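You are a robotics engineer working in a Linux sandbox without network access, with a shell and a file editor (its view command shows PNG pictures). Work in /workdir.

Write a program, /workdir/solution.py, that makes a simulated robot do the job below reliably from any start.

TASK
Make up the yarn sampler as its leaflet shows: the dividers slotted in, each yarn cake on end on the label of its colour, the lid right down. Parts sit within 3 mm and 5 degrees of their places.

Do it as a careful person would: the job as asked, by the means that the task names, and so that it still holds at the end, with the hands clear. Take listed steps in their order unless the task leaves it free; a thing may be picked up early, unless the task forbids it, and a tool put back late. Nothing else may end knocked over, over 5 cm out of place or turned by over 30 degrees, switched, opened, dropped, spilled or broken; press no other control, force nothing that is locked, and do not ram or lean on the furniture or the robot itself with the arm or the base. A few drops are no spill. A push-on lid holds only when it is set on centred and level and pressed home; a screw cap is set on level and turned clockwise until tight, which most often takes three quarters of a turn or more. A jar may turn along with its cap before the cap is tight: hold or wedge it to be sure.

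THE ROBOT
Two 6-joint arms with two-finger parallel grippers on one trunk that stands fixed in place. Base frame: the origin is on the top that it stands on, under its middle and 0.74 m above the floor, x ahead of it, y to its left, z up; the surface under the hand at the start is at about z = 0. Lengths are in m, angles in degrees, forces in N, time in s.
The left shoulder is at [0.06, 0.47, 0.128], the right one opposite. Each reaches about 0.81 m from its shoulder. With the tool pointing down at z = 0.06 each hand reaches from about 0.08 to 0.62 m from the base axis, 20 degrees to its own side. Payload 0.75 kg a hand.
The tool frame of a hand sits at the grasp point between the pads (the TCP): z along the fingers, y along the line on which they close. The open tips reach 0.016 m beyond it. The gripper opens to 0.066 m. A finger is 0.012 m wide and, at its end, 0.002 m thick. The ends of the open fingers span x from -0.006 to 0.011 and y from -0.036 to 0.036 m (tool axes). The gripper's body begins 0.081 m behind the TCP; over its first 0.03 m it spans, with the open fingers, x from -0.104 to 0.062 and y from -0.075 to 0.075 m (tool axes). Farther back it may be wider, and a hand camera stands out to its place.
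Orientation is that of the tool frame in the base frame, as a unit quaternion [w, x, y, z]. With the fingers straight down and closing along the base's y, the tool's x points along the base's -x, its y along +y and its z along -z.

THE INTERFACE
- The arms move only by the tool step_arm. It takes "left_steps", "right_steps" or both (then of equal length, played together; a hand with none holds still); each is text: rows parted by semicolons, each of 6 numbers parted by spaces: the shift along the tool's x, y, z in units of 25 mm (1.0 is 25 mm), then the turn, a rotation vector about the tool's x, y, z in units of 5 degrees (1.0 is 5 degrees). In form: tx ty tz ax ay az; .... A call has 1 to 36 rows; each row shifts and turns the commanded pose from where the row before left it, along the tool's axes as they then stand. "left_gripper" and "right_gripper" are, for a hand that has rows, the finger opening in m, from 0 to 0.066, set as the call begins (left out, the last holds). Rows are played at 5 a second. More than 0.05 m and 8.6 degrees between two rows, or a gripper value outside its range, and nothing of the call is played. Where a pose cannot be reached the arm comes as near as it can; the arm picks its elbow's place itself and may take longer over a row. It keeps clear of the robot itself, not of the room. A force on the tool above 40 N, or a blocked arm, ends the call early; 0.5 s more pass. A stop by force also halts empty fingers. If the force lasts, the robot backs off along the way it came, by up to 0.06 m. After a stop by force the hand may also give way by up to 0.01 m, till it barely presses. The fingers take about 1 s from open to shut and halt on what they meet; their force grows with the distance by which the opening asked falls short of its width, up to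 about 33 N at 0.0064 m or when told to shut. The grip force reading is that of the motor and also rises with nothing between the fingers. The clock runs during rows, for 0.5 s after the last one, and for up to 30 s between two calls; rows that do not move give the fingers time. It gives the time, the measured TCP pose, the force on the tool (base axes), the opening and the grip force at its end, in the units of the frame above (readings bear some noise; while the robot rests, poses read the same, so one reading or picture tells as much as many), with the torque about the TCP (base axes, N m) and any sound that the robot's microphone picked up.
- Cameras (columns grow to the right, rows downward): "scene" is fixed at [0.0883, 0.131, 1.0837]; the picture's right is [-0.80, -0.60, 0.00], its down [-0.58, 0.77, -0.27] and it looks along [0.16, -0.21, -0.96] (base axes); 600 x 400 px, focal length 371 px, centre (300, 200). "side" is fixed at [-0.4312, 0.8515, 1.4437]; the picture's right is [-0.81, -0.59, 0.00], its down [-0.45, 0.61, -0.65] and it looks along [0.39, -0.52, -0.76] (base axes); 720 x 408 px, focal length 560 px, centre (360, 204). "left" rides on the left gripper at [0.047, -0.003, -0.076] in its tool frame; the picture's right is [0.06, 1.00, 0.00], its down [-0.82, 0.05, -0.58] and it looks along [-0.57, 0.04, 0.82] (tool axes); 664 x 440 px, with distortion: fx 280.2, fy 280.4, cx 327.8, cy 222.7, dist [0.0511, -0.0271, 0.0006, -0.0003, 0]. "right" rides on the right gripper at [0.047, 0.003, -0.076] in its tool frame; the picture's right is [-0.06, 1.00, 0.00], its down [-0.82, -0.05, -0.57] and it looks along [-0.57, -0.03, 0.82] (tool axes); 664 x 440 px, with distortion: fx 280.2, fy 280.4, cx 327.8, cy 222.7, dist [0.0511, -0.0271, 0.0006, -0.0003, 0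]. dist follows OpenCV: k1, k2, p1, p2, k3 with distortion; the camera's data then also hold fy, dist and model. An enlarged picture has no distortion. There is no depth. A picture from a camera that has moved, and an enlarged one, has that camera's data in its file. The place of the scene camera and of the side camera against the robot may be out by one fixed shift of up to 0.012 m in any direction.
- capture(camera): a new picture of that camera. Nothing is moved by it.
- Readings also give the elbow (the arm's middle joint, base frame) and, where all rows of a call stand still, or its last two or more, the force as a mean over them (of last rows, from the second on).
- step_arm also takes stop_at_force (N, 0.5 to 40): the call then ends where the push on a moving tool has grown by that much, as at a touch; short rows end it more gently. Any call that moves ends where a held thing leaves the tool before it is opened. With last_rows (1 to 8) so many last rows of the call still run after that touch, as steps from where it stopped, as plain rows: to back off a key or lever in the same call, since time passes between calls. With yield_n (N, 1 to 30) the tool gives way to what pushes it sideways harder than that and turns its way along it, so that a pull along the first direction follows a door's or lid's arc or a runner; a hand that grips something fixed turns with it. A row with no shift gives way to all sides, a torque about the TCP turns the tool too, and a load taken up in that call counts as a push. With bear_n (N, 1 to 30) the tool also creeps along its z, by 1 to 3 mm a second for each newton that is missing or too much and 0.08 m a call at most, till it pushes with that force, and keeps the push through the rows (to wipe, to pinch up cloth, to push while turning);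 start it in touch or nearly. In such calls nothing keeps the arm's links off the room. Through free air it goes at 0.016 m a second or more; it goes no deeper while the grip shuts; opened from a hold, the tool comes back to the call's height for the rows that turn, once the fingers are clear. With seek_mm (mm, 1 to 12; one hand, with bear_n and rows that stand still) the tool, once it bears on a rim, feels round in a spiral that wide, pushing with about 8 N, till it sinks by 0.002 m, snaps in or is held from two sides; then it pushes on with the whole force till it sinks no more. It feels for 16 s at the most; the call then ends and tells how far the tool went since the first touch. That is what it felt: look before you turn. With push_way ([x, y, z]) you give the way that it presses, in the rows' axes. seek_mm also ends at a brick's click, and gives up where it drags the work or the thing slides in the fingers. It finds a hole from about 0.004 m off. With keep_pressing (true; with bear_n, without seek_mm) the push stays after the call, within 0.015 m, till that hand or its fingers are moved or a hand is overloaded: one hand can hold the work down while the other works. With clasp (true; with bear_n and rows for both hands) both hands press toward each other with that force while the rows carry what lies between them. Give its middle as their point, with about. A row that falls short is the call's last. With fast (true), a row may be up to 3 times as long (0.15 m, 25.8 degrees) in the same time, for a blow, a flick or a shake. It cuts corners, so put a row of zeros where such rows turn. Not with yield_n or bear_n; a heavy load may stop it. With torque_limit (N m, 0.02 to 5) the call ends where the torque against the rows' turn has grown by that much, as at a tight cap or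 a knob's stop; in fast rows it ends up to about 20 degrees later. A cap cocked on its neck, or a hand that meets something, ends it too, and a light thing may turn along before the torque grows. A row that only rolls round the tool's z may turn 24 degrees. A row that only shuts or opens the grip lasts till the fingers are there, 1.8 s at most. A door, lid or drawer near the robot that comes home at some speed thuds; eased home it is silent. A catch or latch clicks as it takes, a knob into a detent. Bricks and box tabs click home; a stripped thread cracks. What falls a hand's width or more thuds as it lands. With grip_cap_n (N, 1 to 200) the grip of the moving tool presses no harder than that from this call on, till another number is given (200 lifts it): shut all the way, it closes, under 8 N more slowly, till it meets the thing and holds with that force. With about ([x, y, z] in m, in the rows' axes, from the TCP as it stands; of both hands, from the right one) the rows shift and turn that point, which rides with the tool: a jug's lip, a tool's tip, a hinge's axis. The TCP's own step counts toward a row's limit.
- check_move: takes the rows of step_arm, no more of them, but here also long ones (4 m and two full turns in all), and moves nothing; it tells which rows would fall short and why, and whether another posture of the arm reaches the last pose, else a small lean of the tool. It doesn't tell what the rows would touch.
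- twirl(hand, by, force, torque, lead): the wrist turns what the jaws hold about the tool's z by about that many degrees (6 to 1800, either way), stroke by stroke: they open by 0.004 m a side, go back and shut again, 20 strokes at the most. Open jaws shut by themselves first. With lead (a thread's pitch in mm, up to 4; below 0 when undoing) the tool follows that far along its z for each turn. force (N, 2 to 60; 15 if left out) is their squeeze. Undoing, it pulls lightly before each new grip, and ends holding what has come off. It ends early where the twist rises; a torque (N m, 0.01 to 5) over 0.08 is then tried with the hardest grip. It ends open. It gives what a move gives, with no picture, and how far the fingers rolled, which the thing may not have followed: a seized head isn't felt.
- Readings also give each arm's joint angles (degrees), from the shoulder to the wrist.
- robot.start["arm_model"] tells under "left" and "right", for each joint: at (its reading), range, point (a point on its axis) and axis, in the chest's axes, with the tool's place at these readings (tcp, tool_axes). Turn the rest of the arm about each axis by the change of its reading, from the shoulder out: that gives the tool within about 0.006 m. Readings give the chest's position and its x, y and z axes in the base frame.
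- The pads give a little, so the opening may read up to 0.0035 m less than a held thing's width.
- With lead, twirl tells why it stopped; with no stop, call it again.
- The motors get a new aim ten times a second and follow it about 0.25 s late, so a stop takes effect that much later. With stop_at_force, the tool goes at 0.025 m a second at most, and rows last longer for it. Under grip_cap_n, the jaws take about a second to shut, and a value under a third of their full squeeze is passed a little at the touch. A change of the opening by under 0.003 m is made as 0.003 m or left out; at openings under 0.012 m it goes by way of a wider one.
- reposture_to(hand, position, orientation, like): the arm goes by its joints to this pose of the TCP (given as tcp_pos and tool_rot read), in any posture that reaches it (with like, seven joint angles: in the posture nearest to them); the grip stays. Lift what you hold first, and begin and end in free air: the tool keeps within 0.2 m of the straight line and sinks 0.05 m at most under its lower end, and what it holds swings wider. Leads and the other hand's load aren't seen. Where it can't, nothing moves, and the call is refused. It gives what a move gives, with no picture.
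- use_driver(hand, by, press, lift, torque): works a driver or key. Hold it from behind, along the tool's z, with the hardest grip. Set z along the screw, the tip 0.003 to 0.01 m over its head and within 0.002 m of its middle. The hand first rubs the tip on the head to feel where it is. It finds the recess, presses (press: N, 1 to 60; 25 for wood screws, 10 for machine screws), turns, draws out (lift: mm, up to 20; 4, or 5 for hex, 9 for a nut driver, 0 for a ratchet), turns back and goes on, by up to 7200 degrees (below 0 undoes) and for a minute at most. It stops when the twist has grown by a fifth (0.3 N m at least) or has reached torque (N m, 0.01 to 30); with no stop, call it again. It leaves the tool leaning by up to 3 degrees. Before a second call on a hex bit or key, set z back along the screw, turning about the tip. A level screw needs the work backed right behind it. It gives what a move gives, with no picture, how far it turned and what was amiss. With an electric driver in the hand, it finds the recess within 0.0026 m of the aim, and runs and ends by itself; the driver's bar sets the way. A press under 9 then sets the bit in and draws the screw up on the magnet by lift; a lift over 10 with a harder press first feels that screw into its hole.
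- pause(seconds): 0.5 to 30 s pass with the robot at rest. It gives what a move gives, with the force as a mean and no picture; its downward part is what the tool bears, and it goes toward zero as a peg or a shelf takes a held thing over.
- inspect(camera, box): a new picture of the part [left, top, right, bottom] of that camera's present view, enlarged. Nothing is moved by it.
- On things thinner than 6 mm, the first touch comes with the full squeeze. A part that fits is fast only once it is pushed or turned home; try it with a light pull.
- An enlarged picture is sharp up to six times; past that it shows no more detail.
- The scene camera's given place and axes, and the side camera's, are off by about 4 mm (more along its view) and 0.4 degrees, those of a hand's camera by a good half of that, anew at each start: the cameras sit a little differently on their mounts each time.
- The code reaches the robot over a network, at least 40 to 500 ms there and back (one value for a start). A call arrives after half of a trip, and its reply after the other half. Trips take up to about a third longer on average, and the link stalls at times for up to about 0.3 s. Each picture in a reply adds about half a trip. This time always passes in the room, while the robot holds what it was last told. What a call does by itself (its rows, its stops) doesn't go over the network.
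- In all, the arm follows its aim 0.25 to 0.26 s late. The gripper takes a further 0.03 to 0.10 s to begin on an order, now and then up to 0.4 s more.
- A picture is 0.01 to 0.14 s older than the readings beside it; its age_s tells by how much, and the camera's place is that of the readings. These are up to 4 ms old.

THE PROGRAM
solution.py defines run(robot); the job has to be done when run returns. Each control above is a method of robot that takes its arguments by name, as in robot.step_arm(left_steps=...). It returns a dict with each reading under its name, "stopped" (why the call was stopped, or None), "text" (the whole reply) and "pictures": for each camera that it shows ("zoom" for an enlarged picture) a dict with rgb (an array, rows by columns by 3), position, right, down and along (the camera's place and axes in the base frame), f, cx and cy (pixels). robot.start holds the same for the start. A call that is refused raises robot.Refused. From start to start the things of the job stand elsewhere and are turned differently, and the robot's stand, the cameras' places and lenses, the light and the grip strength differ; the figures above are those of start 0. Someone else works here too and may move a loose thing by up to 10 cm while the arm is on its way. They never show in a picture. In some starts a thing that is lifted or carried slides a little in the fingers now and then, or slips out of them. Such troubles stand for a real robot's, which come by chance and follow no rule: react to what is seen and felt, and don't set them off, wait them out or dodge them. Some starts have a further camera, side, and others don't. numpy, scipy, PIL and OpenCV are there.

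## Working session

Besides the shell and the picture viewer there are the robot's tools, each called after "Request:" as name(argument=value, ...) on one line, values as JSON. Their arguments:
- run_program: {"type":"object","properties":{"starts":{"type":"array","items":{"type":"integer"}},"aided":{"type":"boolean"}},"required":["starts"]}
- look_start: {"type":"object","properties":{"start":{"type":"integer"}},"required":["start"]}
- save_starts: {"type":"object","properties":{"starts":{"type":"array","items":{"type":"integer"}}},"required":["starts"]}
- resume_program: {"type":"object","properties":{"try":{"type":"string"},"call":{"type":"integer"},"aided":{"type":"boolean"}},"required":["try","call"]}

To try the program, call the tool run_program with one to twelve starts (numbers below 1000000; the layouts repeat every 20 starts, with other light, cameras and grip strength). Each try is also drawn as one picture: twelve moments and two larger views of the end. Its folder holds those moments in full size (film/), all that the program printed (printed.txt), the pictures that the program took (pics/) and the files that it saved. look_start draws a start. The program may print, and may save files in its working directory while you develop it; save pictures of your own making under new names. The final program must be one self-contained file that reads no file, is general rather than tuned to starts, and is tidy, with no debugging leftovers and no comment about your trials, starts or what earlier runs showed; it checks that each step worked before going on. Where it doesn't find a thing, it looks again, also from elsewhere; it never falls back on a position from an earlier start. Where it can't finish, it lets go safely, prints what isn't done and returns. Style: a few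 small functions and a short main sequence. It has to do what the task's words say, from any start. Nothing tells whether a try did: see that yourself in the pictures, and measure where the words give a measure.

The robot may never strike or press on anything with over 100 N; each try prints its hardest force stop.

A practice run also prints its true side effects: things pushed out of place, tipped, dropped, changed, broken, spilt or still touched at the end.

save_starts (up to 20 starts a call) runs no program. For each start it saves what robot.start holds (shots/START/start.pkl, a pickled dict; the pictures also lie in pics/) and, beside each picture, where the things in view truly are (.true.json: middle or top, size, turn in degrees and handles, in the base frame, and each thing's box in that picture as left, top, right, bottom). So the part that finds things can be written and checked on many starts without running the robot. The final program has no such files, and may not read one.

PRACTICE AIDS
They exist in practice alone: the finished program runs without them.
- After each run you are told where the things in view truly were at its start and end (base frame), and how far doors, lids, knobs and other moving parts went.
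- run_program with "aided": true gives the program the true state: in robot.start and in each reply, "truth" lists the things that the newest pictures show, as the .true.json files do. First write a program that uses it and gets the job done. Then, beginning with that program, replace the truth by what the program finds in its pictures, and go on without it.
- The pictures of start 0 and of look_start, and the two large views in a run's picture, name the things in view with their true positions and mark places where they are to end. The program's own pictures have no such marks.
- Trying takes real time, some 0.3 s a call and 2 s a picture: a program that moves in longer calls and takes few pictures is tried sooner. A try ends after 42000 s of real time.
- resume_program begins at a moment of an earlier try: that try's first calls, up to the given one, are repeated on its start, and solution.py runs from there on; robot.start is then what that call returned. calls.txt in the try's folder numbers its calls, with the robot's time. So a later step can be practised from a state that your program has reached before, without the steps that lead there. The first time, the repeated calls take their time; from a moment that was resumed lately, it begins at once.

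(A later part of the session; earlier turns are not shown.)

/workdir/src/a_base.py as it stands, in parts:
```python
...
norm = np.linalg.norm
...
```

```bash
cd /workdir && cat > t64.py <<'E'
import numpy as np
# true end places in mm from the reply: pale x (2), pale y, dark x, dark y (2), nine cakes in the truth's order, lid
R={
5004:((364,304),-45,334,(-13,-77),[(393,19),(395,-45),(394,-109),(334,19),(333,-45),(333,-109),(274,19),(274,-44),(274,-109)],(334,-44)),
5016:((364,304),-45,334,(-13,-77),[(394,20),(395,-45),(395,-108),(334,20),(334,-46),(334,-109),(273,20),(274,-45),(274,-109)],(334,-45)),
5037:((364,304),-43.5,334,(-11,-75),[(394,21),(395,-43),(393,-108),(334,20),(334,-43),(334,-108),(274,20),(274,-43),(274,-108)],(333,-43)),
5058:((365,305),-44,334.5,(-12,-75),[(394,20),(395,-44),(394,-108),(334,20),(335,-43),(333,-108),(274,21),(274,-42),(274,-108)],(334,-44)),
5079:((364,304),-45,334,(-13,-77),[(395,20),(394,-45),(395,-108),(334,19),(334,-45),(335,-109),(274,18),(275,-44),(275,-110)],(333,-44)),
5100:((364,304),-45,334,(-13,-77),[(393,19),(395,-45),(394,-109),(333,19),(334,-44),(334,-108),(274,19),(274,-45),(274,-109)],(335,-45)),
5121:((364,304),-45,334,(-12,-76),[(394,20),(394,-44),(394,-109),(334,20),(333,-45),(334,-108),(275,19),(274,-45),(274,-109)],(334,-44)),
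5142:((364,304),-45,334,(-13,-77),[(393,19),(394,-44),(393,-108),(334,19),(333,-45),(333,-109),(273,19),(274,-45),(274,-109)],(334,-45)),
5163:((364,304),-45,334,(-13,-77),[(394,20),(395,-44),(395,-108),(333,19),(335,-44),(334,-109),(274,20),(273,-45),(274,-108)],(335,-45)),
5187:((364,304),-43,334,(-11,-75),[(393,21),(394,-43),(394,-107),(334,21),(334,-43),(335,-107),(274,22),(274,-44),(274,-108)],(334,-44)),
5209:((364,305),-44,334,(-12,-76),[(395,21),(394,-44),(395,-107),(335,20),(334,-43),(334,-107),(274,20),(274,-44),(274,-108)],(335,-44)),
5233:((364,304),-45,334,(-12,-76),[(394,20),(393,-44),(393,-108),(335,19),(333,-44),(334,-108),(274,20),(274,-45),(275,-109)],(334,-44))}
cells=np.array([(x,y) for x in (60,0,-60) for y in (64,0,-64)])
for s,(px,py,dx,dy,c,l) in R.items():
    m=np.array([(np.mean(px)+dx)/2,(py+np.mean(dy))/2])
    print(s,'worst cake %.1f  lid %.1f  (from the dividers\' middle);'%(np.linalg.norm(c-cells-m,axis=1).max(),np.linalg.norm(l-m)),'worst cake from the box\'s start place %.1f'%np.linalg.norm(c-cells-(334.5,-44),axis=1).max())
E
python t64.py; for s in 5100 5121 5163 5209; do echo $s; grep -vc "step_arm\|capture\|inspect" runs/030_start$s/calls.txt; grep -n reposture runs/030_start$s/calls.txt | tr '\n' ';'; echo; done
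```

```text
5004 worst cake 1.0  lid 1.0  (from the dividers' middle); worst cake from the box's start place 1.8
5016 worst cake 1.4  lid 0.0  (from the dividers' middle); worst cake from the box's start place 2.1
5037 worst cake 1.2  lid 1.0  (from the dividers' middle); worst cake from the box's start place 1.5
5058 worst cake 1.9  lid 0.8  (from the dividers' middle); worst cake from the box's start place 2.1
5079 worst cake 1.4  lid 1.4  (from the dividers' middle); worst cake from the box's start place 2.1
5100 worst cake 1.0  lid 1.0  (from the dividers' middle); worst cake from the box's start place 1.8
5121 worst cake 1.1  lid 0.5  (from the dividers' middle); worst cake from the box's start place 1.8
5142 worst cake 1.4  lid 0.0  (from the dividers' middle); worst cake from the box's start place 1.8
5163 worst cake 1.4  lid 1.0  (from the dividers' middle); worst cake from the box's start place 1.8
5187 worst cake 1.0  lid 1.0  (from the dividers' middle); worst cake from the box's start place 2.1
5209 worst cake 1.2  lid 0.8  (from the dividers' middle); worst cake from the box's start place 1.1
5233 worst cake 1.1  lid 0.5  (from the dividers' middle); worst cake from the box's start place 1.5
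5100
4
1:1 1.1 s reposture_to;2:2 2.2 s reposture_to;403:403 652.8 s reposture_to;405:405 658.1 s reposture_to;
5121
4
1:1 2.1 s reposture_to;2:2 3.3 s reposture_to;376:376 701.2 s reposture_to;378:378 707.5 s reposture_to;
5163
4
1:1 1.1 s reposture_to;2:2 2.7 s reposture_to;419:419 753.6 s reposture_to;421:421 758.3 s reposture_to;
5209
4
1:1 1.0 s reposture_to;2:2 2.2 s reposture_to;474:474 770.1 s reposture_to;476:476 774.9 s reposture_to;
```

View /workdir/runs/030_start5100/film.png

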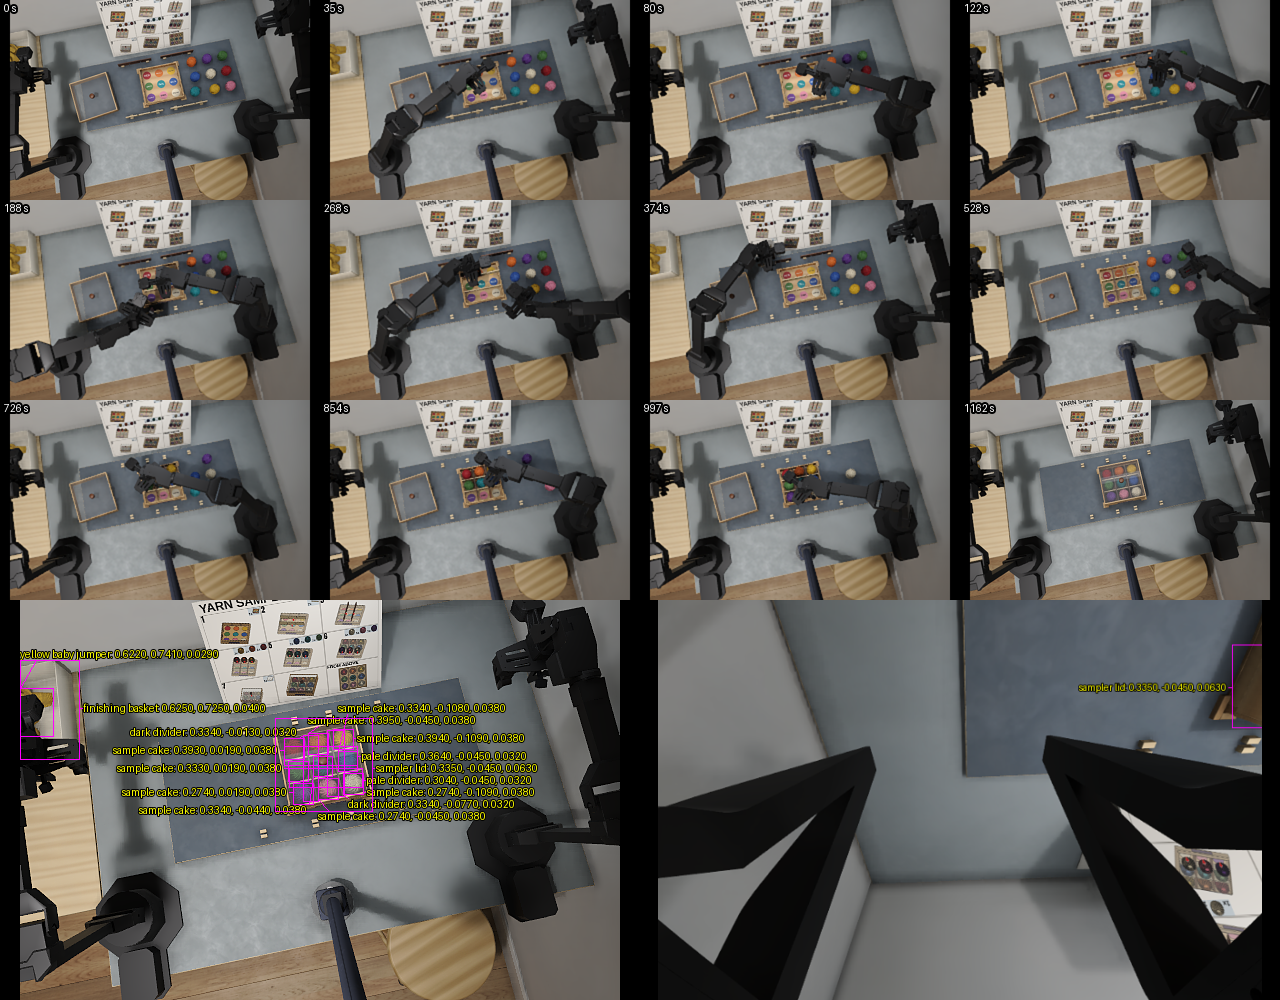

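```bash
cd /workdir && cat > t65.py <<'E'
import glob,cv2,numpy as np
rows=[]
for s,stop in ((5100,403),(5121,376),(5163,419),(5209,474)):
    d=f'runs/030_start{s}'
    calls=[l.split() for l in open(d+'/calls.txt')]
    shots=[int(c[0]) for c in calls if c[-1] in('capture','inspect')]
    pics=[p for p in sorted(glob.glob(d+'/pics/*.png'),key=lambda p:int(p.split('/')[-1].split('_')[0])) if not p.split('/')[-1].startswith('000')]
    k=max(i for i,c in enumerate(shots) if c<stop)
    print(s,len(shots),len(pics),[(c,p.split('/')[-1]) for c,p in list(zip(shots,pics))[k-5:k+6]], [c[-1] for c in calls[shots[k]-4:stop]])
    before=max(i for i in range(k) if 'zoom' in pics[i])-2
    ims=[cv2.resize(cv2.imread(pics[i]),(420,290),interpolation=cv2.INTER_AREA) for i in (before,k,k+2)]
    cv2.putText(ims[0],str(s),(5,22),0,0.7,(255,0,255),2); rows.append(np.hstack(ims))
cv2.imwrite('v/a.png',np.vstack(rows))
E
python t65.py
```

```text
5100 303 303 [(396, '440_zoom.png'), (397, '441_zoom.png'), (398, '442_zoom.png'), (399, '443_zoom.png'), (400, '444_zoom.png'), (402, '447_right.png'), (406, '451_zoom.png'), (407, '452_zoom.png'), (408, '453_zoom.png'), (409, '454_zoom.png'), (411, '456_right.png')] ['inspect', 'inspect', 'step_arm', 'capture', 'reposture_to']
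5121 259 259 [(369, '414_zoom.png'), (370, '415_zoom.png'), (371, '416_zoom.png'), (372, '417_zoom.png'), (373, '418_zoom.png'), (375, '421_right.png'), (379, '425_zoom.png'), (380, '426_zoom.png'), (381, '427_zoom.png'), (382, '428_zoom.png'), (384, '430_right.png')] ['inspect', 'inspect', 'step_arm', 'capture', 'reposture_to']
5163 283 283 [(412, '459_zoom.png'), (413, '460_zoom.png'), (414, '461_zoom.png'), (415, '462_zoom.png'), (416, '463_zoom.png'), (418, '465_right.png'), (422, '470_zoom.png'), (423, '471_zoom.png'), (424, '472_zoom.png'), (425, '473_zoom.png'), (427, '475_right.png')] ['inspect', 'inspect', 'step_arm', 'capture', 'reposture_to']
5209 285 285 [(467, '515_zoom.png'), (468, '516_zoom.png'), (469, '517_zoom.png'), (470, '518_zoom.png'), (471, '519_zoom.png'), (473, '521_right.png'), (477, '525_zoom.png'), (478, '526_zoom.png'), (479, '527_zoom.png'), (480, '528_zoom.png'), (482, '530_right.png')] ['inspect', 'inspect', 'step_arm', 'capture', 'reposture_to']
```

View /workdir/v/a.png

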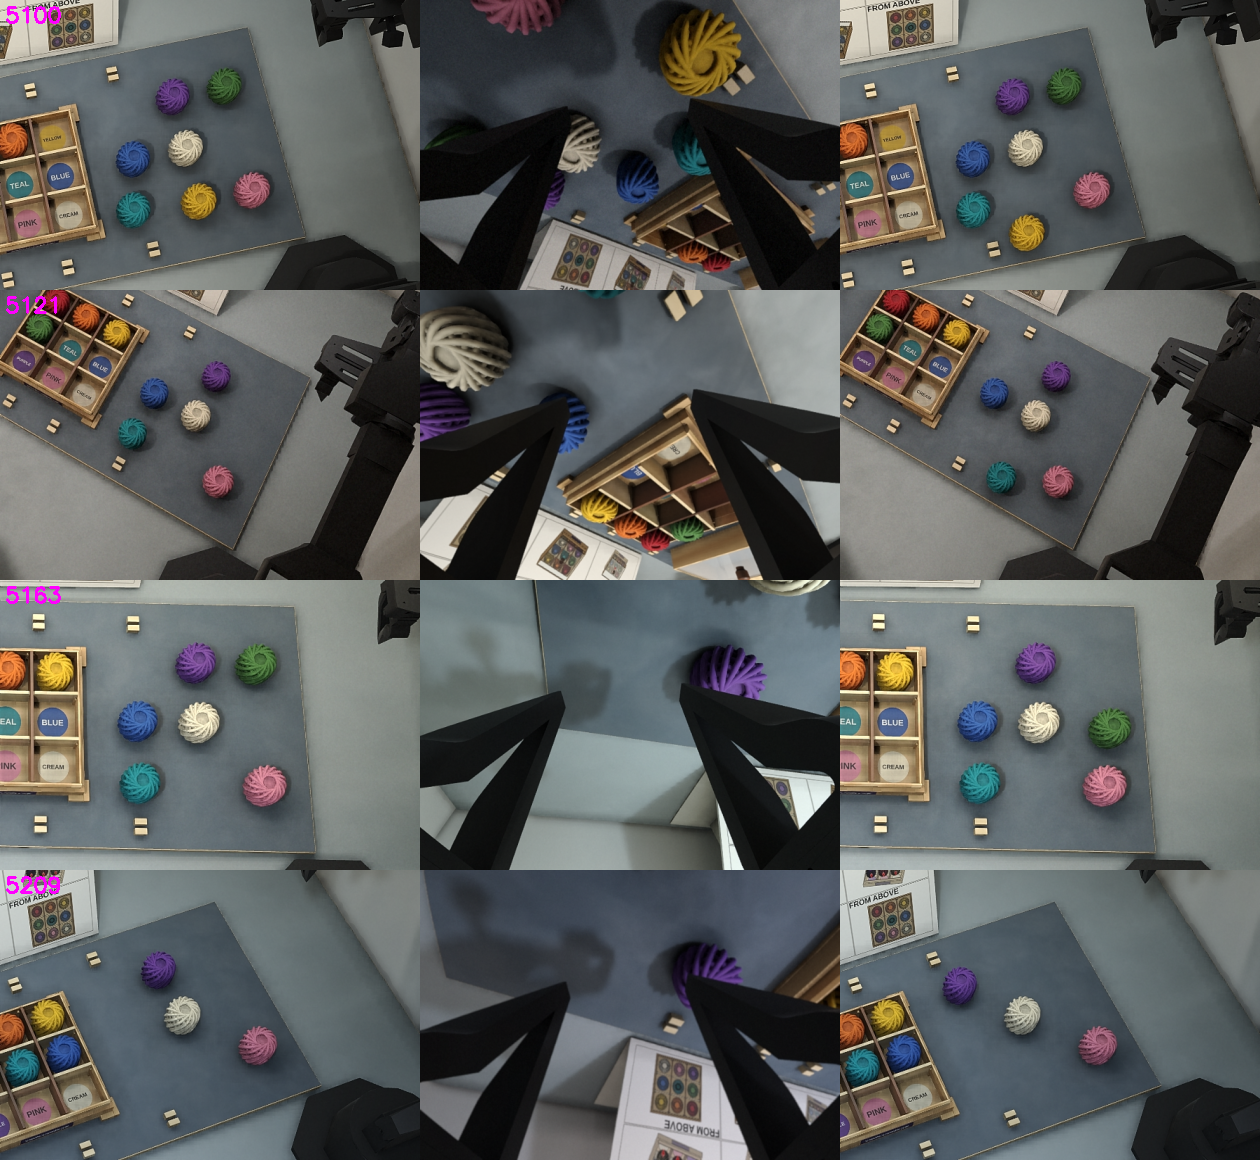

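```bash
cd /workdir && cmp solution.py runs/030_start5233/solution.py && echo same; wc -l solution.py; grep -n "^import\|^from" solution.py; grep -n "#" solution.py | grep -v "# -----" | cut -c1-150; grep -n "print(" solution.py
```

```text
same
1324 solution.py
7:import functools
8:import itertools
10:import cv2
11:import numpy as np
12:from scipy.linalg import block_diag
13:from scipy.spatial.transform import Rotation
15:# The kit's measures.
38:# The widest opening, the middle of the pads in the tool's frame, and a height clear of all parts.
43:# Half the size of the area round the box in which parts are sought.
46:# Each yarn's cell, in the leaflet's order, and its tint as (log red/green, log blue/green).
478:    STIFFNESS = np.array([43, 265, 227, 78, 37, 10])  # N m per radian
496:        # What the camera teaches: joint offsets, the camera's mount, the robot's place, and the doubt of all three.
1041:# The hand's heading that puts the fingers in a cell's corners, and an opening that fits there.
1121:        # A large offset here is a cake that has tipped in the fingers; it rights itself when let go.
1257:        # One side hangs on the lip: lift the lid and aim again.
1298:        print("Setback:", setback)
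1322:            print("Not done:", ", ".join(name for name, _ in steps[index:]))
1324:    print("The sampler is made up.")
```

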